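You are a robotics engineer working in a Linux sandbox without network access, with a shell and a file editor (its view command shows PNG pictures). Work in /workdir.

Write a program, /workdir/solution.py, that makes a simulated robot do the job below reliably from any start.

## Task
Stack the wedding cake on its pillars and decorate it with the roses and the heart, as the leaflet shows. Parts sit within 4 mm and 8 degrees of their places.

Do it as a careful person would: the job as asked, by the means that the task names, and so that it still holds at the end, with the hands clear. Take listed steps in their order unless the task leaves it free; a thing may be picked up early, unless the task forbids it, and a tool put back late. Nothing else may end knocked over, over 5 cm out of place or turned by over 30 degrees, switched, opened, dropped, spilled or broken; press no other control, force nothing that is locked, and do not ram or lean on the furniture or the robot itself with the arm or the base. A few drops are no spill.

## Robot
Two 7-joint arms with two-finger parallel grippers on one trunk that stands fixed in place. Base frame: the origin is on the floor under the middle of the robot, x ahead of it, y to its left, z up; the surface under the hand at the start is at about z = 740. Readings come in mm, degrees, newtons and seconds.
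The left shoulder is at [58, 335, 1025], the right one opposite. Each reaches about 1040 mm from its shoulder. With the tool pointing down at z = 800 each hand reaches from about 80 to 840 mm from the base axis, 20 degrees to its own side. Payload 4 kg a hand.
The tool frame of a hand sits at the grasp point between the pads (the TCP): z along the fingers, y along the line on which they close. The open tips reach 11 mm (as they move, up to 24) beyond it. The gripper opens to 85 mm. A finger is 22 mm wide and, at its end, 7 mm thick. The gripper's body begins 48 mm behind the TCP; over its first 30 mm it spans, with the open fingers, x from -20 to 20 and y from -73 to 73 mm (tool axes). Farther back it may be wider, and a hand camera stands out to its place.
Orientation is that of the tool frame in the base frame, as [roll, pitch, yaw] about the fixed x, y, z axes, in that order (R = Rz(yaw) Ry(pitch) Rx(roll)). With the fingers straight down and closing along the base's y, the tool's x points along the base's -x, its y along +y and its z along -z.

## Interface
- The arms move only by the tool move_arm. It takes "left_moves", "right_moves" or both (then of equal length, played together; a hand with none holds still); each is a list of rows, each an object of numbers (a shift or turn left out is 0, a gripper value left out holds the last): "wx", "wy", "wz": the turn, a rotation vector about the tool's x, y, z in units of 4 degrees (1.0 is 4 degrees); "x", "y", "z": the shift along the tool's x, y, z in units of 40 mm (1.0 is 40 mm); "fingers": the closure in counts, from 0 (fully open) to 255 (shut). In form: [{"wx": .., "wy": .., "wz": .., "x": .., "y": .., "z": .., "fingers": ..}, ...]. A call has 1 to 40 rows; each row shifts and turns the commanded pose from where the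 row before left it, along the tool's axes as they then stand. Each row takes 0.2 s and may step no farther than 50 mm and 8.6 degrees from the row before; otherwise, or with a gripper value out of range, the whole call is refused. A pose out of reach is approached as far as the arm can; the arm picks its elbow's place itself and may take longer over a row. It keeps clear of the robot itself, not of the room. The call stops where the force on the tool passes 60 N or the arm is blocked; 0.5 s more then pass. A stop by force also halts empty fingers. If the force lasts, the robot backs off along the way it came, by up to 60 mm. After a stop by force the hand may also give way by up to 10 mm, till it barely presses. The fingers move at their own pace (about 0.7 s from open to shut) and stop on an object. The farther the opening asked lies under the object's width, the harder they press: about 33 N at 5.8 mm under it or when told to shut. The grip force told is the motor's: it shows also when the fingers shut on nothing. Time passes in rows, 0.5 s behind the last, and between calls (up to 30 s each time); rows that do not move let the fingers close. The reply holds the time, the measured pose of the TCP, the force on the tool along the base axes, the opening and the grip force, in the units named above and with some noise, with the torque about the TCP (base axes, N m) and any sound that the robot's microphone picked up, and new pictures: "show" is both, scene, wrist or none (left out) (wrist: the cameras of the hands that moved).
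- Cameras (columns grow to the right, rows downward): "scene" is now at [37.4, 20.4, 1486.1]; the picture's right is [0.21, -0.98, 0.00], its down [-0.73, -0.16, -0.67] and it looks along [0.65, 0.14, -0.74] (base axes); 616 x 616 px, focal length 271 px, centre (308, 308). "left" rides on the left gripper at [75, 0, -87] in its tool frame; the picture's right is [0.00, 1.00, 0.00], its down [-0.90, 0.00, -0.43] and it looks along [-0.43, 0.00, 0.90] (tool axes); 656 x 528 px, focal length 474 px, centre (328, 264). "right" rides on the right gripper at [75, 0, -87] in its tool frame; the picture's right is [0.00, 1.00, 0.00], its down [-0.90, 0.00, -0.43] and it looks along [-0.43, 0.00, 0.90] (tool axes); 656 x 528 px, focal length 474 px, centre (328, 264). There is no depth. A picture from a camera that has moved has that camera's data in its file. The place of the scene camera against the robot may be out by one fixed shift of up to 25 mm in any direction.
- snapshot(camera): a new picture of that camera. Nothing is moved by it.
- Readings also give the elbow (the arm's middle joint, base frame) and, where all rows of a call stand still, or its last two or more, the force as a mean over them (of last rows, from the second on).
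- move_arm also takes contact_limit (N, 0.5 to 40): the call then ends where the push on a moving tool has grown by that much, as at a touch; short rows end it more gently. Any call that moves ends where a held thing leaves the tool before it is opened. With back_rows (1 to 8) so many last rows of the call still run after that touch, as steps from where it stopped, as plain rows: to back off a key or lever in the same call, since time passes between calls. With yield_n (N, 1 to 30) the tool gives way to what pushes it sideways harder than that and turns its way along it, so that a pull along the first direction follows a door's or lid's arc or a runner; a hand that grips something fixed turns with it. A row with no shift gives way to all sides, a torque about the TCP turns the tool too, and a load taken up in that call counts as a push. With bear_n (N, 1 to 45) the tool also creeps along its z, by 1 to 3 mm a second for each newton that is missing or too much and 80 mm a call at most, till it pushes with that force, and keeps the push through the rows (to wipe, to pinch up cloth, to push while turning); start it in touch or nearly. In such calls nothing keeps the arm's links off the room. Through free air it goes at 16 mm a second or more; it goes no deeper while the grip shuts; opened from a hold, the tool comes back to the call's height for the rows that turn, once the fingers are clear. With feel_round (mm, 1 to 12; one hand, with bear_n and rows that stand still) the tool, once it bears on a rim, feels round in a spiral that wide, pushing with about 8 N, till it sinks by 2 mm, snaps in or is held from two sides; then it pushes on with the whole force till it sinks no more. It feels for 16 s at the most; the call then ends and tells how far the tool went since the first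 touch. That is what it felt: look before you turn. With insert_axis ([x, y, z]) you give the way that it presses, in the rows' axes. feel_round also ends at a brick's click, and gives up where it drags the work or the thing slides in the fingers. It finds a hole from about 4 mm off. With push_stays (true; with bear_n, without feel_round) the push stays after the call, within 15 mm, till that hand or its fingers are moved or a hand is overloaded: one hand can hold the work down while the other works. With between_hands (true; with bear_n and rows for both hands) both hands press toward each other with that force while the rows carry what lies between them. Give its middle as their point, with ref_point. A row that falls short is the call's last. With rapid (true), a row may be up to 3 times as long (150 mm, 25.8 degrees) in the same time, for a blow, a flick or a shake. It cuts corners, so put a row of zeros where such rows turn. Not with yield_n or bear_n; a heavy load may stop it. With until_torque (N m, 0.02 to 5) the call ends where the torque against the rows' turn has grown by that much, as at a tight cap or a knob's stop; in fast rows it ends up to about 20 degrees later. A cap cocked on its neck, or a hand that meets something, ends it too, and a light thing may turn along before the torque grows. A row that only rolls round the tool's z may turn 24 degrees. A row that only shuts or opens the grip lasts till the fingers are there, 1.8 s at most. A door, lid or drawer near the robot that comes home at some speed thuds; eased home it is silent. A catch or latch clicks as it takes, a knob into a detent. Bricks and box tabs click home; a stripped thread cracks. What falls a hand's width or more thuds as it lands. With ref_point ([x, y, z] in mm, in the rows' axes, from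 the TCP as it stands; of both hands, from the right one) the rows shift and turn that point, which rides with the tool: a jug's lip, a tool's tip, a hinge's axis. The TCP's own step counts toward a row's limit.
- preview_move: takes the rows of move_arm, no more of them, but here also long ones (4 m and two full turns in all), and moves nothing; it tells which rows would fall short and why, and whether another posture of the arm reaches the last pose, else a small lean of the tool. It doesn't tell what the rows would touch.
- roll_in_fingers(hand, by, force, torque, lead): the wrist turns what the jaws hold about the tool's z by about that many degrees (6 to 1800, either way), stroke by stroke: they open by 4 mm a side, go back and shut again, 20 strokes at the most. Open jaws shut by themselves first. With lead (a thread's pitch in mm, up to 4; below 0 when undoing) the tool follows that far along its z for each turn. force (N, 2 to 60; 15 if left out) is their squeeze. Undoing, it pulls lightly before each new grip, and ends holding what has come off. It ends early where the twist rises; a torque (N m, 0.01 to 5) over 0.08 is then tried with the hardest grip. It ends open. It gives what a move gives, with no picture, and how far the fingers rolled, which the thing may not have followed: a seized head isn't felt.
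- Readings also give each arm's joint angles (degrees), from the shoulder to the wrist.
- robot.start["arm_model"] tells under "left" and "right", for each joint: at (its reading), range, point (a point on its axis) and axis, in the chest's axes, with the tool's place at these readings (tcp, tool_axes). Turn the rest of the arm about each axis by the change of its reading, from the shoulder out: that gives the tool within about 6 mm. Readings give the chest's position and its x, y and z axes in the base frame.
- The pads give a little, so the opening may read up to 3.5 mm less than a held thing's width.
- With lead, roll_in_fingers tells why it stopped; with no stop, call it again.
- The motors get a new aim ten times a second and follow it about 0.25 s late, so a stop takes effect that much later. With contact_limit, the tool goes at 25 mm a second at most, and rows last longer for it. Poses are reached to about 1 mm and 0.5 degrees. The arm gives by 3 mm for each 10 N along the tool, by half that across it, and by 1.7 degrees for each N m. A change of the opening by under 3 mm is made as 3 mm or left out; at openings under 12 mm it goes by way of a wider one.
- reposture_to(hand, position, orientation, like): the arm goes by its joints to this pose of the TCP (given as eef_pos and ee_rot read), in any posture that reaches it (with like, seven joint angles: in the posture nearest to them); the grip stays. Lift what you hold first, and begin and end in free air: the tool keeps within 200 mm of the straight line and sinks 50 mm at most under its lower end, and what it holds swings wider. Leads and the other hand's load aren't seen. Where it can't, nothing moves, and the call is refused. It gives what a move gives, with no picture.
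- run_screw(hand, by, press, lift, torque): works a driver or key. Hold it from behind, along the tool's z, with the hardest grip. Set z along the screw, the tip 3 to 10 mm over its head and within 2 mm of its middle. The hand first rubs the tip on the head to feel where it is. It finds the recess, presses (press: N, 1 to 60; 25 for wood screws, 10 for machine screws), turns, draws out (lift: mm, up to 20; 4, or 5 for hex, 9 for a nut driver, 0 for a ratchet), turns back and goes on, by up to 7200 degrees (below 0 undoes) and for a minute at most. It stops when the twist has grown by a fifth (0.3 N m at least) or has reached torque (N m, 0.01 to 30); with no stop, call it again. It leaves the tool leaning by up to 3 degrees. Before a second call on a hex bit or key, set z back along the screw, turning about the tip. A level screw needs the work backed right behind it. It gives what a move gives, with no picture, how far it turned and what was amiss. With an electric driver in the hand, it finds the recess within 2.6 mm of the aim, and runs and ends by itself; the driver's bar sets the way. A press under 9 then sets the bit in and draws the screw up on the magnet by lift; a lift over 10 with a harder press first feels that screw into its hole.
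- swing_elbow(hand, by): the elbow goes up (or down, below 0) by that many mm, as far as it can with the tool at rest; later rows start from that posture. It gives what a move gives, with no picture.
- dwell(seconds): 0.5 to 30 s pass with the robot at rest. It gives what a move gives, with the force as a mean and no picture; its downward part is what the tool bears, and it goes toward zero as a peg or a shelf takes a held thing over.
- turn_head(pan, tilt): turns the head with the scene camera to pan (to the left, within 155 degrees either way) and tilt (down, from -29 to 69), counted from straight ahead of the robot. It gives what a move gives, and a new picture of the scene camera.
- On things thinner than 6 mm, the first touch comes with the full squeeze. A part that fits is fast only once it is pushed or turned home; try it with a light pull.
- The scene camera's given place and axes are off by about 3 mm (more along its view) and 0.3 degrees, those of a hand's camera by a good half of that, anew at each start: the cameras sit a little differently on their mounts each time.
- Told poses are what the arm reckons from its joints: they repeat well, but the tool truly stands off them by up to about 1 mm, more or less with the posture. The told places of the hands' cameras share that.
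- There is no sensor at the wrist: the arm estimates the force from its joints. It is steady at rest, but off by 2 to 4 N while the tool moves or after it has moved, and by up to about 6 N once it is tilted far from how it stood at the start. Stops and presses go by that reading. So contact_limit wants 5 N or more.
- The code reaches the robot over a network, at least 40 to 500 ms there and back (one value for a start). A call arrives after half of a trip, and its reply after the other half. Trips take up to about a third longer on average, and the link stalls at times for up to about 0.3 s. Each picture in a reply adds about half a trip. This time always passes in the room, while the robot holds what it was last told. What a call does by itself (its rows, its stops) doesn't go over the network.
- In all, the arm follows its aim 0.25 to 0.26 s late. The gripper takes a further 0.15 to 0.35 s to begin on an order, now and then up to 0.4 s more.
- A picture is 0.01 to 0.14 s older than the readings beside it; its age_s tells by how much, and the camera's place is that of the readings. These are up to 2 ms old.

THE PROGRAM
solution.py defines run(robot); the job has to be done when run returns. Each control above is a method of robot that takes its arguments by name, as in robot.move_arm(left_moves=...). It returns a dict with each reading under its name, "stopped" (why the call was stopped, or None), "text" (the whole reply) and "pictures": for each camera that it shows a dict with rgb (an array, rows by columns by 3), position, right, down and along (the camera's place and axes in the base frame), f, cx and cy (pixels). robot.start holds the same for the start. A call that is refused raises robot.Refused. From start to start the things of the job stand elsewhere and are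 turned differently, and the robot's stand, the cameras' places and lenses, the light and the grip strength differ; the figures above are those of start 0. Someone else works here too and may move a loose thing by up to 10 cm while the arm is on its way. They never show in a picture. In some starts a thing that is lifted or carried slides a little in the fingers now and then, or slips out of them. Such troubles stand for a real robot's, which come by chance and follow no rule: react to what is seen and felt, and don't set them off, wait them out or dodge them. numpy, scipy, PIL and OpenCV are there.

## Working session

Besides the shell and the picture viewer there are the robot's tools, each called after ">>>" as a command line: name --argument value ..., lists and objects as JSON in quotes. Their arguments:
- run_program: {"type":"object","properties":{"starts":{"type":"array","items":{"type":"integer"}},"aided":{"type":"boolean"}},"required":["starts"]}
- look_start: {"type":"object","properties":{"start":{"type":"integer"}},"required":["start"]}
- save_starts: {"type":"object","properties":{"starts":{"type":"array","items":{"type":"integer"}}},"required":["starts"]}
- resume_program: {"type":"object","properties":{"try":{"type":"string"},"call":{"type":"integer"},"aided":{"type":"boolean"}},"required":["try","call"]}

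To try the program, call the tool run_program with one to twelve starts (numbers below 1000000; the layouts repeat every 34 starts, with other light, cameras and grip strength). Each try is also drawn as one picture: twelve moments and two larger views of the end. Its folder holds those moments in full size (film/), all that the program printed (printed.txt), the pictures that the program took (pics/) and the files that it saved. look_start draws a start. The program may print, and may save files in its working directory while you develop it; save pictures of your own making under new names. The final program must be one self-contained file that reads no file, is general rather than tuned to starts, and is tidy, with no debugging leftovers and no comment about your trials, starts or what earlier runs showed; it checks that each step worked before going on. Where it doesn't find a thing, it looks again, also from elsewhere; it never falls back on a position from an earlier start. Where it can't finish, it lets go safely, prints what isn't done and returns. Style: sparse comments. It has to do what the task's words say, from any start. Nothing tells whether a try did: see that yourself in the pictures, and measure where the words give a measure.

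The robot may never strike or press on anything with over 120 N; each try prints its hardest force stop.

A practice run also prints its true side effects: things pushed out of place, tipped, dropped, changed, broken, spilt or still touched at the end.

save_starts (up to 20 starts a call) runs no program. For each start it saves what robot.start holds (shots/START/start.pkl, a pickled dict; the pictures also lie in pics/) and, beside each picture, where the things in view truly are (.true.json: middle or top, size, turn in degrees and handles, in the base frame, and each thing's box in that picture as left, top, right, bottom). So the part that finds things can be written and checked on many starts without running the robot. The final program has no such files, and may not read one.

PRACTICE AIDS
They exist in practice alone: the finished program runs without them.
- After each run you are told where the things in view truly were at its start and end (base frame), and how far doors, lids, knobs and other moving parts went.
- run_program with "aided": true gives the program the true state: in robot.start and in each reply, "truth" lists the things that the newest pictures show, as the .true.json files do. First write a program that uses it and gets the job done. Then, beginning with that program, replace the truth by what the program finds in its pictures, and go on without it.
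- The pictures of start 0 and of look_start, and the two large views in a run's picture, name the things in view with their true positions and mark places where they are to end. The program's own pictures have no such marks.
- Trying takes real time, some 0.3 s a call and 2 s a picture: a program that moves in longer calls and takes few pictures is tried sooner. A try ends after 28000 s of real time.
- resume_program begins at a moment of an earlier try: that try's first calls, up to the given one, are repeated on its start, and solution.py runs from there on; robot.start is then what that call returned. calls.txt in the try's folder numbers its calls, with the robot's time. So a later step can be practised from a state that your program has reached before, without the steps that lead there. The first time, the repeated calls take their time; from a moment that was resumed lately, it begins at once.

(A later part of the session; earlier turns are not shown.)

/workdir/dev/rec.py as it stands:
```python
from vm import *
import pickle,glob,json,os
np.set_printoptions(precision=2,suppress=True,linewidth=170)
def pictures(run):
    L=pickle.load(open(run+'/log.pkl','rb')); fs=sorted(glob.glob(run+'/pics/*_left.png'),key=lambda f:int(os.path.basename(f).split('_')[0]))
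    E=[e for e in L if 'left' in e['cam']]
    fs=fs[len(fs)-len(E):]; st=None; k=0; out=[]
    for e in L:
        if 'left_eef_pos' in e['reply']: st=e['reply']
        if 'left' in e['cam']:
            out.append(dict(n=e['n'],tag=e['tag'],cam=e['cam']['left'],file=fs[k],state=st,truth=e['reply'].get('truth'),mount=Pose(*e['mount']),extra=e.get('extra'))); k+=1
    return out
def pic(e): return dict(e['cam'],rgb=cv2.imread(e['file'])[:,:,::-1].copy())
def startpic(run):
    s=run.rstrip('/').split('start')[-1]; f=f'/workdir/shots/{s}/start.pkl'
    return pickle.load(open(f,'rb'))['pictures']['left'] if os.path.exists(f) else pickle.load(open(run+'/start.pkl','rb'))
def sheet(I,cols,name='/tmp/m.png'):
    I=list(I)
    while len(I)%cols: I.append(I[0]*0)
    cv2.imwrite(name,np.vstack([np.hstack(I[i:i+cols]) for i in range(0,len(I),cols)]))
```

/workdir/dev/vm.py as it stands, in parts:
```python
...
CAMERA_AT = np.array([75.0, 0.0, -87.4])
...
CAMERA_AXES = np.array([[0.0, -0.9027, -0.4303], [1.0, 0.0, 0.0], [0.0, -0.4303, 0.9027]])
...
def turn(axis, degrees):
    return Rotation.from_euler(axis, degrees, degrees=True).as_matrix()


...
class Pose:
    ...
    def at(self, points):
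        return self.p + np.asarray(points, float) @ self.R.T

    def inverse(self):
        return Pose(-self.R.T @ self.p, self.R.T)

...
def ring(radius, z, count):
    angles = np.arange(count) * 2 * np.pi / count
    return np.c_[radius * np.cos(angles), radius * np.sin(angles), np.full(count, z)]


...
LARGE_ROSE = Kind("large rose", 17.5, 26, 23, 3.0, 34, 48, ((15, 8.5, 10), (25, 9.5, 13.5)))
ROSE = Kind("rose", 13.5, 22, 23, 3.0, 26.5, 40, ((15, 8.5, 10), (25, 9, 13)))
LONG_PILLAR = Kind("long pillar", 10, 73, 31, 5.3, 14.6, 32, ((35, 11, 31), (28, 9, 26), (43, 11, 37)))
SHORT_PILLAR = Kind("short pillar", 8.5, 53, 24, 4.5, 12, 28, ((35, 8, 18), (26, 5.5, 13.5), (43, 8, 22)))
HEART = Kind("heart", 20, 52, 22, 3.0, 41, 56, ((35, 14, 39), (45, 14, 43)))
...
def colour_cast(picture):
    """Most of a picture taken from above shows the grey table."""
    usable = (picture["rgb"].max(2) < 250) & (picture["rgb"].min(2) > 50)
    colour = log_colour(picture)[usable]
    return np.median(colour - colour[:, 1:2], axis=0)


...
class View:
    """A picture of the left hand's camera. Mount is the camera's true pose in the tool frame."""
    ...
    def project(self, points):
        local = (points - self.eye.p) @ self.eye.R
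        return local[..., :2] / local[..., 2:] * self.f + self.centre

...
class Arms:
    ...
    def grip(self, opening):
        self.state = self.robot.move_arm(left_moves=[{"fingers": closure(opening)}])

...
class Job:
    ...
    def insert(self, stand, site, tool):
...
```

```bash
cd /workdir/dev; cat > t6.py <<'E'
from rec import *
import t3lib
PROFILE={'long pillar':((1.3,-30.5),(4.75,-24),(4.75,-15),(4.75,-6),None,(10,0),(10,3.5),None,(7.35,7),(7.35,20),None,(10,61),(10,65),None,(3.5,65.5),(3.5,69),(1.3,73)),
 'short pillar':((1.3,-23.7),(4,-18.5),(4,-12),(4,-5),None,(8.5,0),(8.5,3.5),None,(8.5,41),(8.5,45),None,(3,45.5),(3,49),(1.2,53)),
 'heart':((0.8,-22),(2.4,-18),(2.4,-11),(2.4,-4),None,(6.5,0),(6.5,3),None,(2.4,6),(2.4,13))}
KINDS={k.name:k for k in (LARGE_ROSE,ROSE,LONG_PILLAR,SHORT_PILLAR,HEART)}
def held(run):
    E=pictures('/workdir/runs/'+run); kind=None; out=[]
    for e in E:
        if e['tag'].startswith('take'): kind=KINDS[e['tag'][5:].strip()]
        if e['tag'].split(' ')[0] in('take','insert') and e['state']['left_gripper_force']>5:
            lean=e['state']['left_ee_rot'][1]; grip=min(kind.grips,key=lambda g:abs(g[0]-lean))
            out.append((e,kind,kind.tool((lean,*grip[1:]))))
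    return out
if __name__=='__main__':
  A=[]
  for run in ('021_start14','021_start35'):
    H=held(run); E=pictures('/workdir/runs/'+run); cast=colour_cast(pic(E[0])); mount=t3lib.mount(pic(E[0]))
    for name in PROFILE:
        e,kind,tool=[h for h in H if h[1].name==name][2]
        v=View(pic(e),mount,cast); part=v.tool@tool.inverse(); S=3
        im=cv2.resize(cv2.imread(e['file']),None,fx=S,fy=S,interpolation=cv2.INTER_CUBIC); im=cv2.convertScaleAbs(im,alpha=1.3)
        P=[]
        for p in PROFILE[name]:
            if p: P+=list(ring(p[0],p[1],24 if p[0]>6 and p[0]!=7.35 else 4))
        if name=='heart':
            t=np.linspace(0,2*np.pi,40); P+=list(np.c_[np.full(40,-3),20*np.sin(t)**3,37+1.25*(13*np.cos(t)-5*np.cos(2*t)-2*np.cos(3*t)-np.cos(4*t))])
        for u in v.project(part.at(P)): cv2.circle(im,tuple(np.int32((u+.5)*S)),1,(0,255,0),-1)
        A.append(im[140*S:528*S,243*S:413*S])
  sheet(A[:3],3,'/tmp/m.png'); sheet(A[3:],3,'/tmp/m2.png')
E
cat > t3lib.py <<'E'
from vm import *
EDGES=np.array([np.linspace(a,b,15)*[1,s,1] for s in (1,-1) for a,b in (((-11,42.65,-20),(-11,42.65,2)),((-6,42.65,10.8),(7,42.65,10.8)))])
def mount(p,full=False):
    v=View(p,Pose(CAMERA_AT,CAMERA_AXES),colour_cast(p)); q=CAMERA_AT
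    for span in (28,8):
        m=[]
        for P in EDGES:
            u=v.project(v.tool.at(P)); d=u[-1]-u[0]; n=np.array([d[1],-d[0]])/np.linalg.norm(d)
            n*=np.sign(n@(u[7]-v.project(v.tool.at([5,np.sign(P[0,1])*45,0]))))
            t=np.arange(-span,span+.01,0.25)
            prof=np.median(cv2.remap(np.exp(v.light),(u[:,None]+t[:,None]*n).astype(np.float32),None,cv2.INTER_LINEAR),0)
            g=np.gradient(prof).clip(1e-3); k=np.argmax(g/prof); w=g**2*(np.abs(t-t[k])<2.5)
            m.append((P[7],u[7]+n*(t@w)/w.sum(),n))
        def f(q):
            v.eye=v.tool@Pose(q,CAMERA_AXES)
            return [(v.project(v.tool.at(P))-u)@n for P,u,n in m]
        r=least_squares(f,q,loss='soft_l1',f_scale=.5); f(r.x); q=r.x
    return (Pose(q,CAMERA_AXES),np.abs(r.fun).max()) if full else Pose(q,CAMERA_AXES)
E
python3 t6.py; python3 - <<'E'
import sys; sys.path.insert(0,'/workdir/dev')
from rec import *; import t3lib
for run in sorted(glob.glob('/workdir/runs/021*')):
    E=pictures(run); mt=E[-1]['mount']; tip=np.array([0,0,15.]); mv=tip-CAMERA_AXES@mt.R.T@(tip-mt.p)-CAMERA_AT
    R=[t3lib.mount(pic(e),True) for e in E[:5]]
    print(run[-7:],mv,'|',' '.join('%s %.1f'%(np.round(m.p-CAMERA_AT,1),r) for m,r in R))
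E
```

```text
start13 [-0.23 -1.98  0.67] | [-0.3  0.2  2.1] 0.3 [-0.3  0.2  2.1] 0.2 [-0.3  0.2  2.1] 0.3 [-0.2  0.3  2.1] 0.4 [-0.4  0.2  2.1] 0.2
start14 [ 2.27  0.79 -0.27] | [ 2.1  0.8 -0.6] 0.1 [ 2.1  0.8 -0.6] 0.1 [ 2.1  0.8 -0.6] 0.1 [ 2.1  0.9 -0.6] 0.1 [ 2.1  0.8 -0.5] 0.1
start15 [-1.95  0.19  2.68] | [-1.8  0.5  2.6] 0.1 [-1.7  0.5  2.6] 0.1 [-1.8  0.5  2.6] 0.1 [-1.8  0.5  2.6] 0.1 [-1.8  0.5  2.6] 0.1
start16 [0.26 1.12 0.03] | [0.8 1.5 0.8] 0.2 [0.7 1.5 0.8] 0.2 [0.7 1.5 0.9] 0.2 [0.8 1.6 0.9] 0.3 [0.8 1.5 0.8] 0.2
start17 [ 0.3  -1.1   0.82] | [-0.3 -1.2  0.1] 0.0 [-0.3 -1.2  0.1] 0.1 [-0.3 -1.2  0.2] 0.0 [-0.3 -1.2  0.1] 0.1 [-0.3 -1.2  0.1] 0.0
start18 [1.78 0.63 0.6 ] | [1.6 0.4 0.4] 0.1 [1.6 0.4 0.3] 0.1 [1.6 0.4 0.4] 0.1 [1.7 0.4 0.3] 0.0 [1.6 0.4 0.3] 0.1
start19 [ 0.88 -0.23  0.73] | [ 0.6 -0.1  0.1] 0.4 [ 0.6 -0.1  0.1] 0.4 [ 0.6 -0.1  0.1] 0.4 [ 0.6 -0.   0.1] 0.4 [ 0.6 -0.1  0.1] 0.4
start34 [1.82 0.31 0.41] | [1.8 0.  0.7] 0.1 [1.8 0.1 0.6] 0.1 [1.8 0.1 0.5] 0.0 [1.9 0.1 0.6] 0.1 [1.9 0.1 0.6] 0.1
start35 [-0.37 -2.32 -1.37] | [-0.3 -2.4 -1.2] 0.1 [-0.3 -2.4 -1.2] 0.2 [-0.3 -2.4 -1.2] 0.1 [-0.2 -2.3 -1.2] 0.0 [-0.3 -2.4 -1.2] 0.1
start36 [ 0.  0. -0.] | [ 2.8 -0.1 -1.7] 0.1 [ 2.9 -0.  -1.7] 0.1 [ 2.9 -0.  -1.7] 0.0 [ 3.   0.  -1.7] 0.2 [ 2.8 -0.  -1.7] 0.0
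start37 [-0.24 -0.05  1.13] | [-0.9 -0.6  0.7] 0.3 [-0.9 -0.6  0.6] 0.3 [-0.9 -0.6  0.6] 0.3 [-0.8 -0.6  0.6] 0.3 [-0.8 -0.6  0.6] 0.4
start38 [-2.4   1.39  0.6 ] | [-2.2  1.5  1.3] 0.2 [-2.2  1.5  1.3] 0.2 [-2.2  1.5  1.3] 0.2 [-2.2  1.5  1.3] 0.2 [-2.2  1.5  1.2] 0.2
```

View /tmp/m.png

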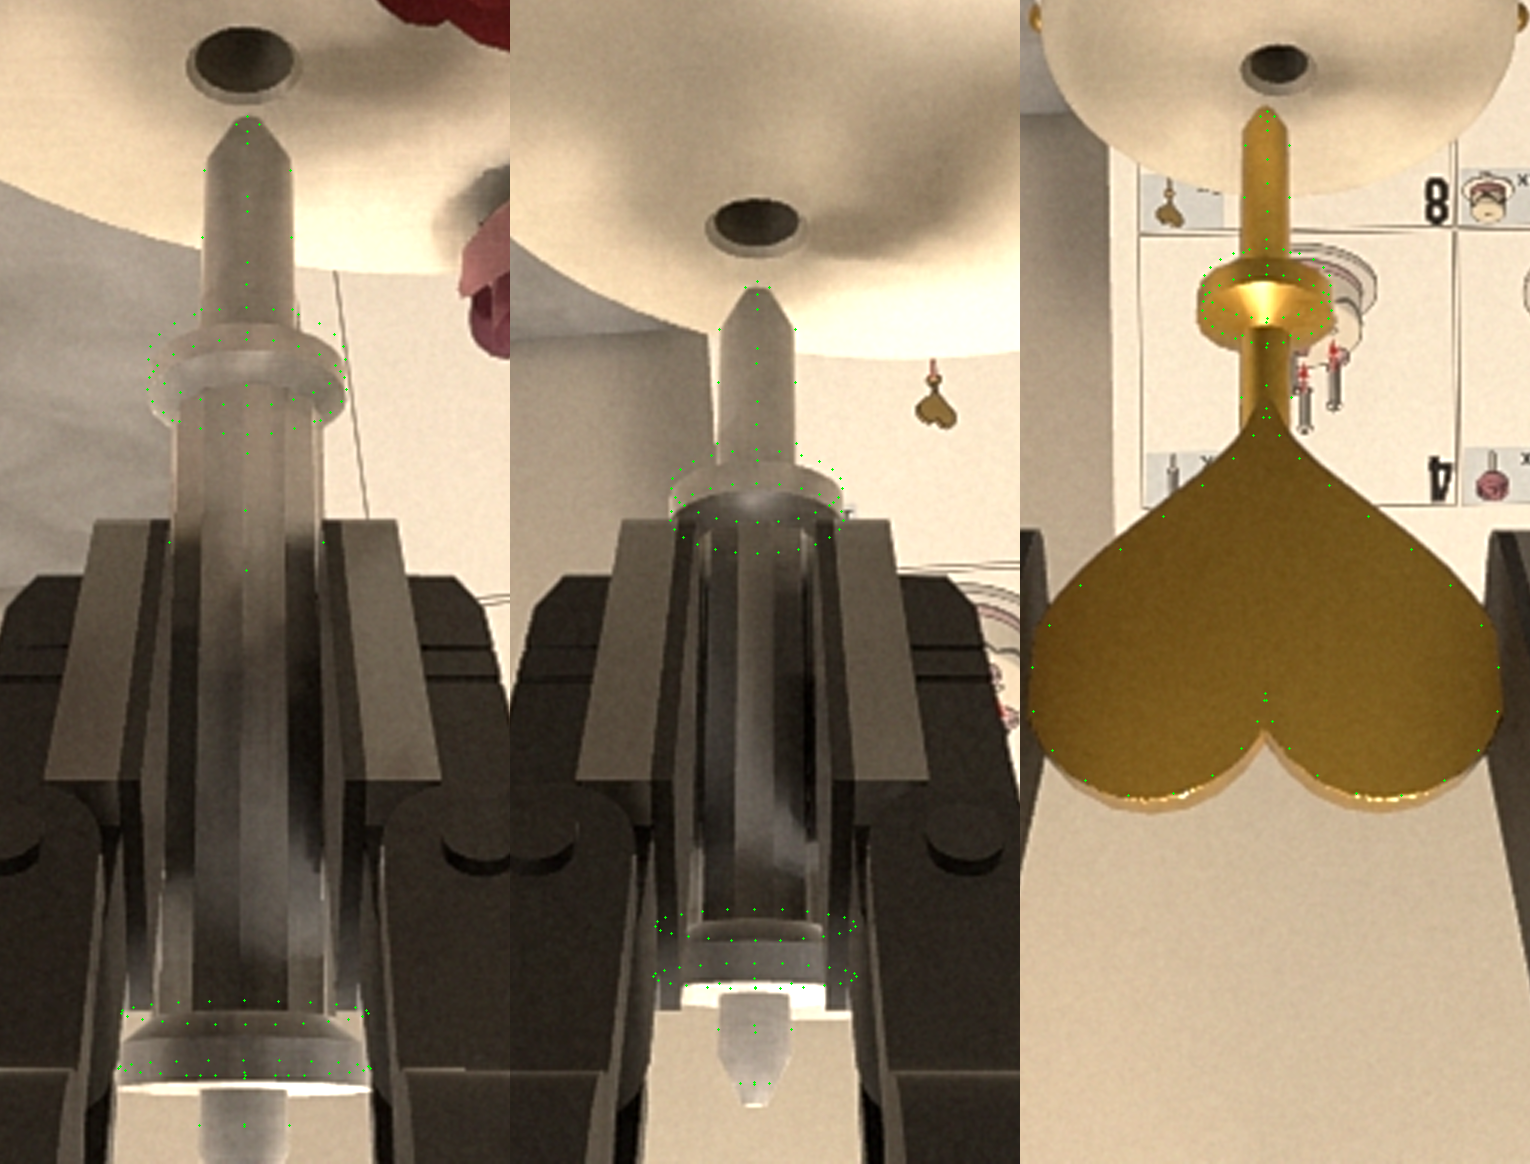

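```bash
cd /workdir/dev; cat > t7.py <<'E'
from t6 import *
import sys,time
def strokes(sides,rims):
    out=[]
    for (r1,z1),(r2,z2) in sides:
        out+=[np.linspace([0,s*r1,z1],[0,s*r2,z2],4) for s in (1,-1)]
    for r,z in rims:
        for lo,hi in ((-70,-10),(10,70)):
            a=np.radians(np.linspace(lo,hi,4)); out.append(np.c_[-r*np.cos(a),r*np.sin(a),np.full(4,z)])
    return np.array(out)
def pillar(tip,r,t,R,c,top,c0,c1,pin,p1,p2):
    return strokes([((1.3,tip),(r,tip+t)),((r,tip+t),(r,tip/2)),((r,tip/2),(r,-6)),((R,0),(R,c)),((pin,top+1),(pin,p1)),((pin,p1),(1.3,p2))],[(1.3,tip),(R,0),(R,c),(R,c0),(R,top)])
def heart(tip,r,t,R,c,h):
    S=strokes([((0.8,tip),(r,tip+t)),((r,tip+t),(r,tip/2)),((r,tip/2),(r,-4)),((R,0),(R,c))],[(R,0)])
    a=np.radians([np.linspace(lo,lo+15,4) for lo in (25,45,105,125)])
    H=np.stack([np.full(a.shape,-3),20*np.sin(a)**3,h+1.25*(13*np.cos(a)-5*np.cos(2*a)-2*np.cos(3*a)-np.cos(4*a))],-1)
    return np.vstack([S,H,H*[1,-1,1]])
PAR={'long pillar':(pillar,[-30.5,4.6,6,10,3,65.5,62.5,0,3.3,71,75]),'short pillar':(pillar,[-23.7,4,5,8.5,3,45.5,42.5,0,2.9,50.5,54.5]),'heart':(heart,[-22,2.4,3.5,7,3,37])}
def shape(name): f,p=PAR[name]; return f(*p)
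def slopes(v,s):
    C=cv2.GaussianBlur(np.dstack([v.light,v.yellow]),(0,0),s)
    return np.dstack([cv2.Sobel(C,-1,1,0),cv2.Sobel(C,-1,0,1)])*s/3
def score(v,G,S,part,pivot,Q):
    R=Rotation.from_euler('y',Q[:,3],degrees=True).as_matrix()
    P=np.einsum('nij,skj->nski',R,S-pivot)+pivot+Q[:,None,None,:3]
    u=v.project(part.at(P)).astype(np.float32); d=np.gradient(u,axis=2); d/=np.linalg.norm(d,axis=3,keepdims=True)
    g=cv2.remap(G,u.reshape(len(Q),-1,2),None,cv2.INTER_LINEAR).reshape(*u.shape[:3],4)
    e=np.linalg.norm((g[...,:2]*d[...,1:]-g[...,2:]*d[...,:1]).mean(2),axis=2)
    return (e/(e+0.08)).mean(1)
def grid(*ax): return np.stack(np.meshgrid(*ax),-1).reshape(-1,4)
def fit(v,S,tool,wide=True,G=None):
    part=v.tool@tool.inverse(); pivot=np.array([0,0,tool.at([0,0,12])[2]])
    cost=lambda Q:(np.abs(Q)*[.004,.004,.001,.001]).sum(1)
    G=G or (slopes(v,1.6),slopes(v,.8))
    Q=grid(np.arange(-3,3.1,1.5),[0],np.arange(-18,7,.6),np.arange(-14,14.1,1.)) if wide else grid([0],[0],[-1,-.5,0,.5,1],[0])
    s=score(v,G[0],S,part,pivot,Q)-cost(Q); Q=Q[np.argsort(-s)[:12]]
    for step in (1,.5,.25):
        Q=(Q[:,None]+grid(*[[-1,0,1]]*4)*[.6,.3,.3,.5]*step).reshape(-1,4)
        s=score(v,G[1],S,part,pivot,Q)-cost(Q); Q=Q[np.argsort(-s)[:12]]
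    return Q[0],s.max(),pivot
def views(runs,names=PAR):
    for run in runs:
        E=pictures('/workdir/runs/'+run); cast=colour_cast(pic(E[0])); mount=t3lib.mount(pic(E[0]))
        for e,kind,tool in held(run):
            if kind.name in names: yield run,e,kind,tool,View(pic(e),mount,cast)
if __name__=='__main__':
  if sys.argv[1]=='tune':
    for name in PAR:
        V=list(views(['021_start14','021_start35','020_start7','021_start38','021_start15','021_start19'],[name]))[::1 if name=='heart' else 3]
        V=[(v,tool,(slopes(v,1.6),slopes(v,.8))) for *_,tool,v in V]; f,p=PAR[name]
        for it in range(3):
            F=[fit(v,shape(name),tool,False,G) for v,tool,G in V]
            for k in range(len(p)):
                def tot(x):
                    q=list(p); q[k]=x; S=f(*q)
                    return np.mean([score(v,G[1],S,v.tool@tool.inverse(),pv,Q[None])[0] for (v,tool,G),(Q,_,pv) in zip(V,F)])
                p[k]=round(max(p[k]+np.array([0,*np.arange(-1,1.01,.1)]),key=tot),1)
            print(name,[float(x) for x in p],np.mean([x[0] for x in F],0),np.std([x[0] for x in F],0),np.mean([x[1] for x in F]))
  else:
    for run,e,kind,tool,v in views(sys.argv[1:]):
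        t0=time.process_time(); S=shape(kind.name); Q,s,pv=fit(v,S,tool)
        tip=turn('y',Q[3])@([0,0,-kind.spike]-pv)+pv+Q[:3]-[0,0,-kind.spike]
        print(run[-7:],e['n'],kind.name,Q,'tip',tip,'%.2f'%s,'%.2f'%(time.process_time()-t0),'BAD' if np.abs(tip).max()>2 else '')
E
python3 t7.py tune
```

```text
long pillar [-31.0, 4.6, 5.1, 9.5, 3.1, 65.4, 62.5, 0.0, 3.3, 70.0, 74.0] [ 0.19 -0.08 -0.2   0.8 ] [0.45 0.15 0.59 0.35] 0.473448230834802
long pillar [-31.3, 4.4, 4.7, 9.3, 3.1, 65.4, 62.5, 0.0, 3.3, 69.0, 73.0] [ 0.36  0.08 -0.19  0.84] [0.39 0.21 0.6  0.07] 0.5240040832062562
long pillar [-31.4, 4.4, 4.8, 9.2, 3.0, 65.4, 62.5, 0.0, 3.3, 68.0, 72.0] [ 0.35  0.13 -0.2   0.71] [0.43 0.14 0.59 0.2 ] 0.5412482304314772
short pillar [-24.0, 3.6, 4.0, 8.1, 3.1, 45.3, 42.5, 0.0, 2.8, 49.5, 53.5] [ 1.    0.04 -0.37  0.39] [0.17 0.12 0.46 0.32] 0.6125652153730393
short pillar [-24.0, 3.6, 3.9, 8.1, 3.1, 45.3, 42.5, 0.0, 2.7, 48.5, 52.5] [ 0.58  0.05 -0.25  0.02] [0.37 0.1  0.43 0.38] 0.659033503584067
short pillar [-24.0, 3.6, 3.9, 8.1, 3.2, 45.3, 42.5, 0.0, 2.7, 47.5, 51.5] [ 0.41  0.05 -0.18 -0.12] [0.4  0.12 0.47 0.38] 0.6678250450491906
heart [-21.9, 2.3, 3.5, 6.0, 2.0, 37.0] [-0.84 -0.07 -0.03  0.01] [0.48 0.14 0.42 0.72] 0.7374073938104841
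heart [-22.4, 2.3, 3.1, 5.7, 2.0, 36.9] [-1.05 -0.06 -0.01 -0.01] [0.   0.08 0.41 0.44] 0.7815263293955061
heart [-22.1, 2.3, 2.8, 5.6, 1.9, 36.8] [-1.05 -0.03  0.06  0.23] [0.   0.07 0.41 0.39] 0.7912018883864085
```

```bash
cd /workdir/dev; sed -i 's/^PAR=.*/PAR={"long pillar":(pillar,[-31.2,4.5,5,9.5,3,65.4,62.5,0,3.3,71,74]),"short pillar":(pillar,[-24,3.7,4,8.2,3.1,45.3,42.5,0,2.8,50.5,54]),"heart":(heart,[-22,2.3,3,6.3,2,37])}/' t7.py; cat > t8.py <<'E'
from t7 import *
A=[]
V=list(views(['021_start35']))
V=[[x for x in V if x[2].name==n][k] for n,k in (('long pillar',2),('short pillar',2),('heart',2))]+[x for x in views(['021_start13'],['long pillar']) if x[1]['n'] in (261,)]
for run,e,kind,tool,v in V:
    S=shape(kind.name); Q,s,pv=fit(v,S,tool); print(Q,s)
    P=(S-pv)@turn('y',Q[3]).T+pv+Q[:3]; part=v.tool@tool.inverse(); Z=3
    im=cv2.resize(cv2.imread(e['file']),None,fx=Z,fy=Z,interpolation=cv2.INTER_CUBIC); im=cv2.convertScaleAbs(im,alpha=1.3)
    for u in v.project(part.at(P)).reshape(-1,2): cv2.circle(im,tuple(np.int32((u+.5)*Z)),1,(0,255,0),-1)
    A.append(im[110*Z:528*Z,268*Z:388*Z])
sheet(A,4)
E
python3 t8.py; python3 t7.py 021_start13 021_start16 021_start37 020_start12 | awk '{print}' | cut -c1-120 > /tmp/o.txt; grep -c . /tmp/o.txt; grep BAD /tmp/o.txt; awk '{print $(NF-1)}' /tmp/o.txt | sort -n | head -20 | tr '\n' ' '; head -5 /tmp/o.txt
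```

```text
[ 1.35 -0.07 -1.05  1.12] 0.6579557909965515
[ 0.   -0.15 -0.3   0.62] 0.6561411467552185
[-3.3  -0.15  1.58 -2.25] 0.787687991142273
[ -2.7    0.52 -14.02   0.88] 0.6274098393440246
94
start13 186 long pillar [ 4.05 -0.22 -2.32  1.75] tip [ 2.04 -0.22 -2.29] 0.47 0.15 BAD
start13 189 long pillar [ 4.05  0.07 -2.32  1.88] tip [ 1.9   0.07 -2.29] 0.60 0.14 BAD
start13 192 long pillar [ 4.05  0.15 -2.32  3.12] tip [ 0.46  0.15 -2.23] 0.55 0.14 BAD
start13 234 long pillar [ 2.55  0.15 -2.4   1.  ] tip [ 1.4   0.15 -2.39] 0.37 0.14 BAD
start13 237 long pillar [ 3.15  0.52 -2.55  1.62] tip [ 1.28  0.52 -2.52] 0.60 0.16 BAD
start13 240 long pillar [ 3.15  0.52 -2.62  1.5 ] tip [ 1.43  0.52 -2.6 ] 0.57 0.14 BAD
start13 258 long pillar [  4.05  -0.07 -16.42   4.5 ] tip [ -1.12  -0.07 -16.22] 0.45 0.14 BAD
start13 261 long pillar [ -2.7    0.52 -14.02   0.88] tip [ -3.71   0.52 -14.02] 0.63 0.14 BAD
start13 264 long pillar [  3.     0.3  -15.9   14.62] tip [-13.62   0.3  -13.77] 0.48 0.14 BAD
start13 270 long pillar [  1.35   0.22 -15.15  14.88] tip [-15.58   0.22 -12.94] 0.56 0.14 BAD
start13 273 long pillar [  0.    -0.45  -7.2  -13.62] tip [15.53 -0.45 -5.34] 0.36 0.14 BAD
start13 279 long pillar [ -3.15  -0.07 -16.27  14.88] tip [-20.07  -0.07 -14.07] 0.42 0.13 BAD
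start13 282 long pillar [  0.    -0.45  -6.82 -13.38] tip [15.26 -0.45 -5.04] 0.34 0.14 BAD
start16 231 long pillar [ 1.95  0.07 -1.95  3.62] tip [-2.22  0.07 -1.82] 0.63 0.15 BAD
start37 201 long pillar [ 3.    0.   -2.25  1.38] tip [ 1.42  0.   -2.23] 0.51 0.14 BAD
start37 204 long pillar [ 3.45  0.07 -2.4   1.75] tip [ 1.44  0.07 -2.37] 0.66 0.15 BAD
start37 207 long pillar [ 2.4  -0.15 -2.02  0.75] tip [ 1.54 -0.15 -2.02] 0.60 0.15 BAD
start37 352 short pillar [ 3.15  0.15 -0.22  1.12] tip [ 2.25  0.15 -0.22] 0.70 0.15 BAD
start37 379 short pillar [ 2.25  0.07 -1.42  0.25] tip [ 2.05  0.07 -1.42] 0.64 0.15 BAD
start37 397 short pillar [-0.3   0.   -1.65 -5.62] tip [ 4.    0.   -1.44] 0.61 0.14 BAD
start37 400 short pillar [ 2.85  0.07 -0.22  0.12] tip [ 2.75  0.07 -0.22] 0.74 0.15 BAD
start37 403 short pillar [ 3.15  0.15 -0.45  0.25] tip [ 2.96  0.15 -0.45] 0.71 0.15 BAD
start12 207 long pillar [ 1.8  -0.07 -0.67  3.75] tip [-2.51 -0.07 -0.53] 0.58 0.14 BAD
start12 255 long pillar [ 1.65 -0.22 -0.75  3.38] tip [-2.23 -0.22 -0.64] 0.61 0.14 BAD
start12 362 short pillar [ 0.    0.   -2.02  1.38] tip [-1.1   0.   -2.01] 0.69 0.15 BAD
start12 365 short pillar [ 0.   -0.07 -2.02  0.88] tip [-0.7  -0.07 -2.02] 0.64 0.14 BAD
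0.13 0.14 0.14 0.14 0.14 0.14 0.14 0.14 0.14 0.14 0.14 0.14 0.14 0.14 0.14 0.14 0.15 0.15 0.15 0.15 start13 186 long pillar [ 4.05 -0.22 -2.32  1.75] tip [ 2.04 -0.22 -2.29] 0.47 0.15 BAD
start13 189 long pillar [ 4.05  0.07 -2.32  1.88] tip [ 1.9   0.07 -2.29] 0.60 0.14 BAD
start13 192 long pillar [ 4.05  0.15 -2.32  3.12] tip [ 0.46  0.15 -2.23] 0.55 0.14 BAD
start13 210 long pillar [ 4.05 -0.22 -2.02  2.62] tip [ 1.03 -0.22 -1.96] 0.43 0.14 
start13 213 long pillar [ 3.9  -0.15 -2.02  3.25] tip [ 0.16 -0.15 -1.92] 0.63 0.14 
```

View /tmp/m.png

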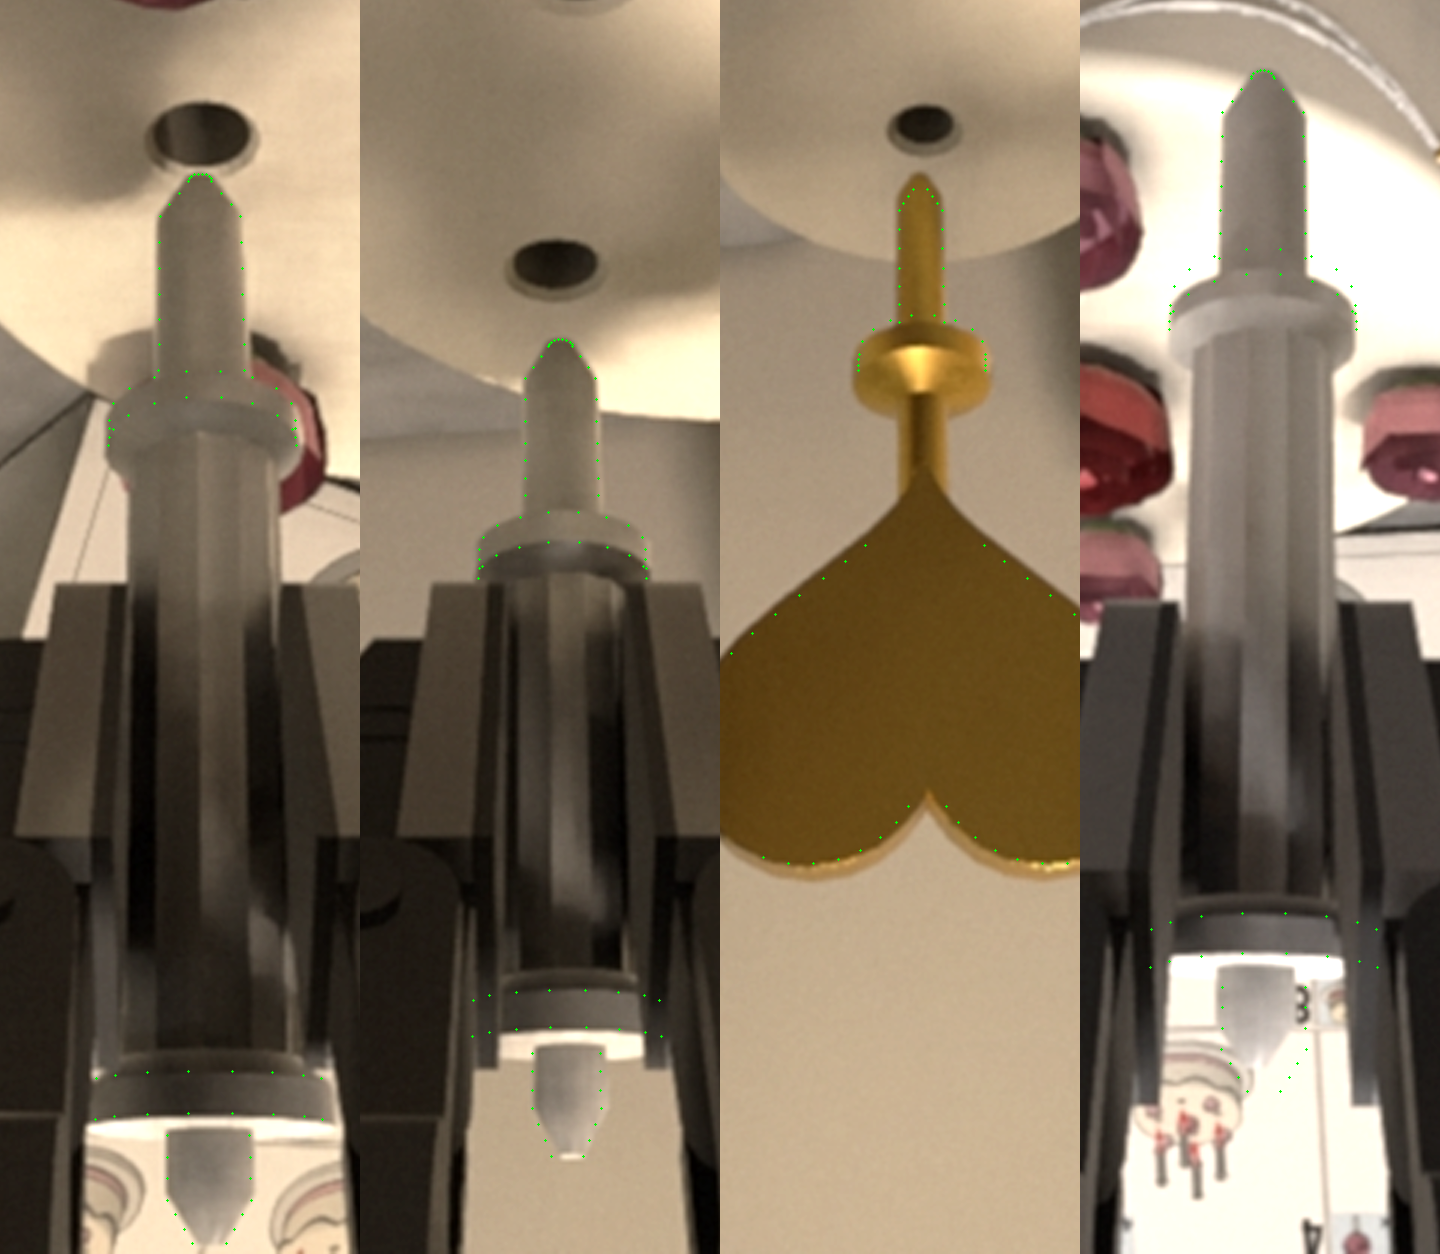

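```bash
cd /workdir/dev; python3 -c "import scipy;print(scipy.__version__)"; python3 - <<'E'
import pickle
seen=set()
for e in pickle.load(open('/workdir/runs/021_start35/log.pkl','rb')):
    for t in e['reply'].get('truth') or []:
        if t['name'] not in seen and any(k in t['name'] for k in('pillar','rose','heart','tier')): seen.add(t['name']); print(t)
E
cat > t9.py <<'E'
from t6 import *
import sys,time
from scipy.optimize import differential_evolution
def strokes(sides,rims):
    out=[]
    for (r1,z1),(r2,z2) in sides:
        out+=[np.linspace([0,s*r1,z1],[0,s*r2,z2],4) for s in (1,-1)]
    for r,z in rims:
        for lo,hi in ((-60,-10),(10,60)):
            a=np.radians(np.linspace(lo,hi,4)); out.append(np.c_[-r*np.cos(a),r*np.sin(a),np.full(4,z)])
    return np.array(out)
def pillar(tip,r,t,R,b,c,top,c0,pin,p1,p2):
    return strokes([((1.3,tip),(r,tip+t)),((r,tip+t),(r,tip/2)),((r,tip/2),(r,-6)),((R,b),(R,c)),((pin,top+1),(pin,p1)),((pin,p1),(1.3,p2))],[(1.3,tip),(R,b),(R,c),(R,c0),(R,top)])
def heart(tip,r,t,R,b,c,h,k,w):
    S=strokes([((0.6,tip),(r,tip+t)),((r,tip+t),(r,tip/2)),((r,tip/2),(r,-4)),((R,b),(R,c))],[(0.6,tip),(R,b)])
    a=np.radians([np.linspace(lo,lo+15,4) for lo in (25,45,105,125)])
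    H=np.stack([np.where(a<1.5,0,-2.5),w*np.sin(a)**3,h+k/10*(13*np.cos(a)-5*np.cos(2*a)-2*np.cos(3*a)-np.cos(4*a))],-1)
    return np.vstack([S,H,H*[1,-1,1]])
PAR={'long pillar':(pillar,[-30.5,4.6,5,9.8,1,4,65.4,62.5,3.3,70.5,74]),'short pillar':(pillar,[-24,3.7,4,8.4,0,3.1,45.3,42.5,2.8,50,54]),'heart':(heart,[-22,2.3,3,6.8,0.5,3,37,12.8,20.3])}
def shape(name): f,p=PAR[name]; return f(*p)
def slopes(v,s):
    C=cv2.GaussianBlur(np.dstack([v.light,v.yellow]),(0,0),s)
    return np.dstack([cv2.Sobel(C,-1,1,0),cv2.Sobel(C,-1,0,1)])*s/3
def score(v,G,S,part,pivot,Q):
    R=Rotation.from_euler('xy',Q[:,3:],degrees=True).as_matrix()
    P=np.einsum('nij,skj->nski',R,S-pivot)+pivot+Q[:,None,None,:3]
    u=v.project(part.at(P)).astype(np.float32); d=np.gradient(u,axis=2); d/=np.linalg.norm(d,axis=3,keepdims=True)
    g=cv2.remap(G,u.reshape(len(Q),-1,2),None,cv2.INTER_LINEAR).reshape(*u.shape[:3],4)
    e=np.linalg.norm((g[...,:2]*d[...,1:]-g[...,2:]*d[...,:1]).mean(2),axis=2)
    return (e/(e+0.08)).mean(1)
def grid(*ax): return np.stack(np.meshgrid(*ax),-1).reshape(-1,len(ax))
def fit(v,S,tool,wide=True,G=None):
    part=v.tool@tool.inverse(); pivot=np.array([0,0,tool.at([0,0,12])[2]])
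    cost=lambda Q:(np.abs(Q)*[.006,.006,.002,.006,.002]).sum(1)*(1 if wide else 2)
    G=G or (slopes(v,1.6),slopes(v,.8))
    Q=grid(np.arange(-4,4.1,2),[0],np.arange(-19,7,.5),[0],np.arange(-24,24.1,1.)) if wide else grid([-1,0,1],[0],np.arange(-2,2,.3),[0],np.arange(-2,2.1,.5))
    s=score(v,G[0],S,part,pivot,Q)-cost(Q); Q=Q[np.argsort(-s)[:80]]; rng=np.random.default_rng(0)
    Q=Q+rng.normal(size=Q.shape)*[.3,.3,0,.3,0]
    r=differential_evolution(lambda Q:cost(Q.T)-score(v,G[1],S,part,pivot,Q.T),[(-7,7),(-2,2),(-21,8),(-2,2),(-26,26)],init=Q,vectorized=True,updating='deferred',maxiter=40,polish=False,seed=0,tol=1e-3,strategy='rand1bin',recombination=.95,mutation=(.4,.8))
    return r.x,-r.fun,pivot
def views(runs,names=PAR):
    for run in runs:
        E=pictures('/workdir/runs/'+run); cast=colour_cast(pic(E[0])); mount=t3lib.mount(pic(E[0]))
        for e,kind,tool in held(run):
            if kind.name in names: yield run,e,kind,tool,View(pic(e),mount,cast)
if __name__=='__main__':
  if sys.argv[1]=='tune':
    for name in PAR:
        V=list(views(['021_start14','021_start35','020_start7','021_start38','021_start15','021_start19','021_start34','020_start5'],[name]))[::1 if name=='heart' else 4]
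        V=[(v,tool,(slopes(v,1.6),slopes(v,.8))) for *_,tool,v in V]; f,p=PAR[name]
        for it in range(3):
            F=[fit(v,shape(name),tool,False,G) for v,tool,G in V]
            m=np.median([x[0] for x in F],0)
            for k in range(len(p)):
                def tot(x):
                    q=list(p); q[k]=x; S=f(*q)
                    return np.mean([score(v,G[1],S,v.tool@tool.inverse(),pv,(Q-m*[1,0,1,0,1])[None])[0] for (v,tool,G),(Q,_,pv) in zip(V,F)])
                if f is heart or k<9: p[k]=round(max(p[k]+np.array([0,*np.arange(-1,1.01,.1)]),key=tot),1)
            print(name,[float(x) for x in p],m,np.std([x[0] for x in F],0),np.mean([x[1] for x in F]))
  else:
    for run,e,kind,tool,v in views(sys.argv[1:]):
        t0=time.process_time(); S=shape(kind.name); Q,s,pv=fit(v,S,tool)
        tip=turn('xy',Q[3:])@([0,0,-kind.spike]-pv)+pv+Q[:3]-[0,0,-kind.spike]
        print(run[-7:],e['n'],kind.name,Q,'tip',tip,'%.2f'%s,'%.2f'%(time.process_time()-t0),'BAD' if np.abs(tip).max()>2.5 else '')
E
python3 t9.py tune
```

```text
1.16.1
{'name': 'bottom cake tier', 'centre': [641.0, 198.0, 781.0], 'size': [224.0, 224.0, 82.0], 'yaw': -97.0, 'tilt': 0, 'foot_top_z': [740.0, 822.0]}
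{'name': 'middle cake tier', 'centre': [572.0, 417.0, 773.0], 'size': [143.0, 143.0, 66.0], 'yaw': -88.0, 'tilt': 0, 'foot_top_z': [740.0, 806.0]}
{'name': 'small cake tier', 'centre': [736.0, 405.0, 769.0], 'size': [81.0, 81.0, 59.0], 'yaw': -71.0, 'tilt': 0, 'foot_top_z': [740.0, 799.0]}
{'name': 'long pillar', 'centre': [667.0, -27.0, 802.0], 'size': [20.0, 20.0, 105.0], 'yaw': -102.0, 'tilt': 0, 'foot_top_z': [750.0, 855.0]}
{'name': 'short pillar', 'centre': [616.0, -17.0, 796.0], 'size': [17.0, 17.0, 77.0], 'yaw': -102.0, 'tilt': 0, 'foot_top_z': [758.0, 835.0]}
{'name': 'sugar rose', 'centre': [514.0, 4.0, 781.0], 'size': [27.0, 27.0, 46.0], 'yaw': -102.0, 'tilt': 0, 'foot_top_z': [758.0, 804.0]}
{'name': 'large sugar rose', 'centre': [560.0, -31.0, 783.0], 'size': [35.0, 35.0, 50.0], 'yaw': -102.0, 'tilt': 0, 'foot_top_z': [758.0, 808.0]}
long pillar [-31.5, 4.6, 4.4, 10.1, 0.8, 3.6, 65.2, 62.4, 3.2, 70.5, 74.0] [ 0.01 -0.02 -0.41 -0.    1.1 ] [0.16 0.08 0.49 0.19 0.61] 0.6137312733046695
long pillar [-31.8, 4.6, 4.8, 10.0, 0.6, 3.6, 65.2, 62.4, 3.2, 70.5, 74.0] [ 0.03 -0.   -0.07  0.    0.19] [0.29 0.1  0.47 0.18 0.5 ] 0.6038069730305279
long pillar [-32.0, 4.6, 5.2, 9.9, 0.5, 3.5, 65.2, 62.3, 3.2, 70.5, 74.0] [ 0.03 -0.02 -0.06 -0.01  0.09] [0.28 0.1  0.45 0.18 0.51] 0.6090028695490469
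short pillar [-23.7, 3.7, 4.1, 8.0, 0.0, 3.2, 45.2, 42.3, 2.8, 50.0, 54.0] [ 0.74 -0.   -0.19  0.01 -0.03] [0.53 0.07 0.47 0.16 0.25] 0.6746640811778235
short pillar [-23.7, 3.7, 4.1, 8.0, 0.0, 3.2, 45.2, 42.3, 2.8, 50.0, 54.0] [ 0.01 -0.   -0.05  0.01  0.02] [0.17 0.06 0.43 0.15 0.46] 0.6896690196814422
short pillar [-23.7, 3.7, 4.1, 8.0, 0.0, 3.2, 45.2, 42.3, 2.8, 50.0, 54.0] [ 0.01 -0.   -0.05  0.01  0.02] [0.17 0.06 0.43 0.15 0.46] 0.6896690196814422
heart [-23.0, 2.3, 2.5, 6.5, 0.7, 2.9, 36.0, 12.7, 21.0] [ 0.02 -0.01 -1.15 -0.04 -0.4 ] [0.07 0.04 0.41 0.11 0.52] 0.8042178689891721
heart [-23.1, 2.3, 2.6, 6.6, 0.8, 3.4, 35.9, 12.8, 20.8] [-0.   -0.02 -0.07 -0.04  0.02] [0.04 0.03 0.37 0.12 0.28] 0.8632509092360742
heart [-23.1, 2.3, 2.5, 6.7, 0.9, 3.6, 35.8, 12.8, 20.7] [ 0.01 -0.01 -0.06 -0.02  0.02] [0.04 0.02 0.36 0.12 0.27] 0.865545522236761
```

```bash
cd /workdir/dev; sed -i 's/^PAR=.*/PAR={"long pillar":(pillar,[-32,4.6,4.7,10,0.3,3.3,65.2,62.3,3,70,73.5]),"short pillar":(pillar,[-24,3.7,4.4,8.2,0.3,3.3,45.2,42.3,3,50,53.5]),"heart":(heart,[-23,2.3,2.5,6.7,0.9,3.6,35.8,12.8,20.7])}/' t9.py; (python3 t9.py 021_start13 021_start16 021_start37 020_start12 021_start17 021_start18 > /tmp/o1.txt &  python3 t9.py 019_start1 019_start2 019_start3 020_start6 020_start8 020_start9 > /tmp/o2.txt; wait); cat /tmp/o1.txt /tmp/o2.txt > /tmp/o.txt; grep -c . /tmp/o.txt; grep BAD /tmp/o.txt; grep -v BAD /tmp/o.txt | awk '{print $(NF-1)}' | sort -n | head -12 | tr '\n' ' '; grep heart /tmp/o.txt | head -9
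```

```text
299
start13 189 long pillar [ 2.77 -0.14 -1.86  0.39 -0.02] tip [ 2.8   0.31 -1.86] 0.61 0.26 BAD
start13 258 long pillar [  4.27   0.08 -16.1    0.78   4.25] tip [ -0.61   0.98 -15.91] 0.43 0.27 BAD
start13 261 long pillar [  3.07  -0.04 -15.48   0.71   3.7 ] tip [ -1.19   0.78 -15.34] 0.60 0.27 BAD
start13 264 long pillar [  2.09   0.18 -15.36   0.57  13.23] tip [-12.98   0.84 -13.61] 0.51 0.27 BAD
start13 270 long pillar [  1.74   0.21 -15.15   0.21  14.8 ] tip [-15.1    0.45 -12.96] 0.55 0.26 BAD
start13 273 long pillar [  0.05   0.06 -14.38   0.24  19.22] tip [-21.65   0.34 -10.71] 0.39 0.27 BAD
start13 279 long pillar [  0.25   0.17 -14.22  -0.24  25.76] tip [-28.4   -0.1   -7.67] 0.48 0.27 BAD
start13 282 long pillar [ -0.04  -0.13 -14.09   0.1   25.84] tip [-28.79  -0.02  -7.5 ] 0.34 0.27 BAD
_start2 451 heart [ 0.36  0.01  4.96  0.09 18.49] tip [-21.3    0.11   8.49] 0.81 0.24 BAD
_start2 454 heart [-0.02  0.1   6.08 -0.03 18.99] tip [-22.25   0.07   9.8 ] 0.80 0.24 BAD
_start2 457 heart [ 0.01 -0.03  3.53  0.08 15.14] tip [-17.6    0.07   5.87] 0.83 0.25 BAD
_start6 264 long pillar [-2.05  0.   -2.52  0.07 -4.37] tip [ 2.73  0.08 -2.34] 0.61 0.27 BAD
0.45 0.45 0.47 0.47 0.47 0.48 0.48 0.49 0.49 0.50 0.50 0.50 start16 454 heart [-0.02 -0.   -1.19 -0.28  0.09] tip [-0.12 -0.32 -1.19] 0.86 0.23 
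start16 457 heart [-0.   -0.03 -1.33 -0.24 -0.31] tip [ 0.35 -0.3  -1.32] 0.86 0.25 
start16 460 heart [ 0.05 -0.02 -1.24 -0.25  0.18] tip [-0.15 -0.3  -1.24] 0.85 0.24 
start37 454 heart [-0.01  0.03  0.53  0.38 -0.01] tip [-0.    0.46  0.53] 0.86 0.23 
start37 457 heart [-0.01  0.05  0.6   0.37  0.04] tip [-0.05  0.45  0.6 ] 0.88 0.24 
start37 460 heart [0.01 0.01 0.61 0.43 0.13] tip [-0.13  0.48  0.61] 0.87 0.23 
start17 437 heart [ 0.01 -0.03 -0.41 -0.32  0.29] tip [-0.31 -0.39 -0.41] 0.85 0.25 
start17 440 heart [-0.02 -0.02 -0.42 -0.31  0.02] tip [-0.04 -0.36 -0.42] 0.88 0.24 
start17 443 heart [ 0.02 -0.04 -0.35 -0.27  0.53] tip [-0.56 -0.33 -0.34] 0.86 0.25 
```

```bash
cd /workdir/dev; cat > t8.py <<'E'
from t9 import *
A=[]
V=[x for x in views(['019_start2'],['heart'])]+[x for x in views(['020_start6'],['long pillar']) if x[1]['n'] in (264,)]
for run,e,kind,tool,v in V:
    S=shape(kind.name); Q,s,pv=fit(v,S,tool); print(Q,s,e['state']['left_ee_rot'],e['state']['left_grip_width'],[(t['centre'],t['tilt'],v.tool.inverse().at(t['centre'])) for t in e['truth'] if 'heart' in t['name']])
    P=(S-pv)@turn('xy',Q[3:]).T+pv+Q[:3]; part=v.tool@tool.inverse(); Z=2
    im=cv2.resize(cv2.imread(e['file']),None,fx=Z,fy=Z,interpolation=cv2.INTER_CUBIC); im=cv2.convertScaleAbs(im,alpha=1.3)
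    for u in v.project(part.at(P)).reshape(-1,2): cv2.circle(im,tuple(np.int32((u+.5)*Z)),1,(0,255,0),-1)
    A.append(im[110*Z:528*Z,238*Z:418*Z])
sheet(A,4)
E
python3 t8.py; tail -22 ../runs/019_start2/dev.txt | cut -c1-150
```

```text
[-0.38  0.02 -1.25  0.04  0.26] 0.865977686983778 [179.8, 35.0, 173.1] 41.6 []
[-0.19  0.01 -1.27  0.05  0.38] 0.87227644052149 [-179.7, 34.9, -178.9] 41.6 []
[ 0.36  0.01  4.96  0.09 18.49] 0.8105618457557757 [179.8, 15.3, 171.1] 41.6 []
[-0.02  0.1   6.08 -0.03 18.99] 0.8033406368229264 [179.9, 15.1, -164.3] 41.6 []
[ 0.01 -0.03  3.53  0.08 15.14] 0.83253651783826 [179.9, 18.9, -138.8] 41.6 []
[-0.3   0.02 -1.25  0.02  0.36] 0.8682357142019942 [-179.8, 34.8, -178.7] 41.6 []
[-0.05 -0.01 -1.49  0.04  0.36] 0.8690821723880746 [179.8, 35.2, -178.9] 41.6 []
[-2.05  0.   -2.52  0.07 -4.37] 0.6063297710008781 [180.0, 28.4, -169.2] 14.8 []
[c399 t502] == stack_small 
[c402 t504]  upd middle tier gg [616.6 195.2 887.3] 0.8 err [ 0.6 -0.8  0.3] yaw -0.2 
[c405 t507]  upd small tier gd [735.4 411.  740. ] 10.6 err [1.4 0.  0. ] yaw -0.4 
[c408 t509]  upd small tier gd [737.9 411.5 740.2] 10.8 err [3.9 0.5 0.2] yaw -0.2 
[c415 t521]    hand small cake tier [ 0.4  0.5 -8.3] tilt 0 yaw -80.0 at [734.0, 410.0, 769.0] w 73.6 1.9
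[c417 t523]    hand small cake tier [-0.4  0.4 -8.9] tilt 0 yaw -80.0 at [734.0, 410.0, 789.0] w 73.1 1.5
[c422 t535]    hand small cake tier [-1.2 -0.  -8.5] tilt 0 yaw -89.0 at [614.0, 194.0, 1039.0] w 73.1 1.9
[c424 t538]    hand small cake tier [-1.1  0.9 -8.8] tilt 0 yaw -89.0 at [613.0, 195.0, 1029.0] w 73.1 1.4
[c426 t541] == sits small tier 
[c432 t547]  upd small tier ggdgd [615.4 196.4 999.7] 1.1 err [0.4 0.4 1.7] yaw 0.1 tilt 0.7
[c432 t547] == take heart
[c435 t550]  upd rack ddddddddddddd [632.4 -61.  741.5] -6.9  
[c438 t552]  upd rack ddddddd [632.2 -60.9 742. ] -6.9  
[c445 t562]  upd rack dddddddddd [632.3 -60.7 742.1] -6.8  
[c445 t562] == insert small tier 0,0 
[c448 t566]  upd small tier  [615.4 196.4 998.3] 1.1 err [0.4 0.4 0.3] yaw 0.1 
[c451 t568]  upd small tier g [615.8 195.2 998.3] 1.1 err [ 0.8 -0.8  0.3] yaw 0.1 
[c454 t570]  upd small tier g [615.8 195.7 998.3] 1.1 err [ 0.8 -0.3  0.3] yaw 0.1 
[c457 t572]  upd small tier gg [615.8 195.9 998.3] 1.2 err [ 0.8 -0.1  0.3] yaw 0.2 
[c460 t575]  upd small tier g [616.6 195.9 998.3] 1.2 err [ 1.6 -0.1  0.3] yaw 0.2 
[c463 t577]  upd small tier gd [616.3 195.3 998.4] 0.5 err [ 1.3 -0.7  0.4] yaw -0.5 
[c470 t588] cpu 12.17363023
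```

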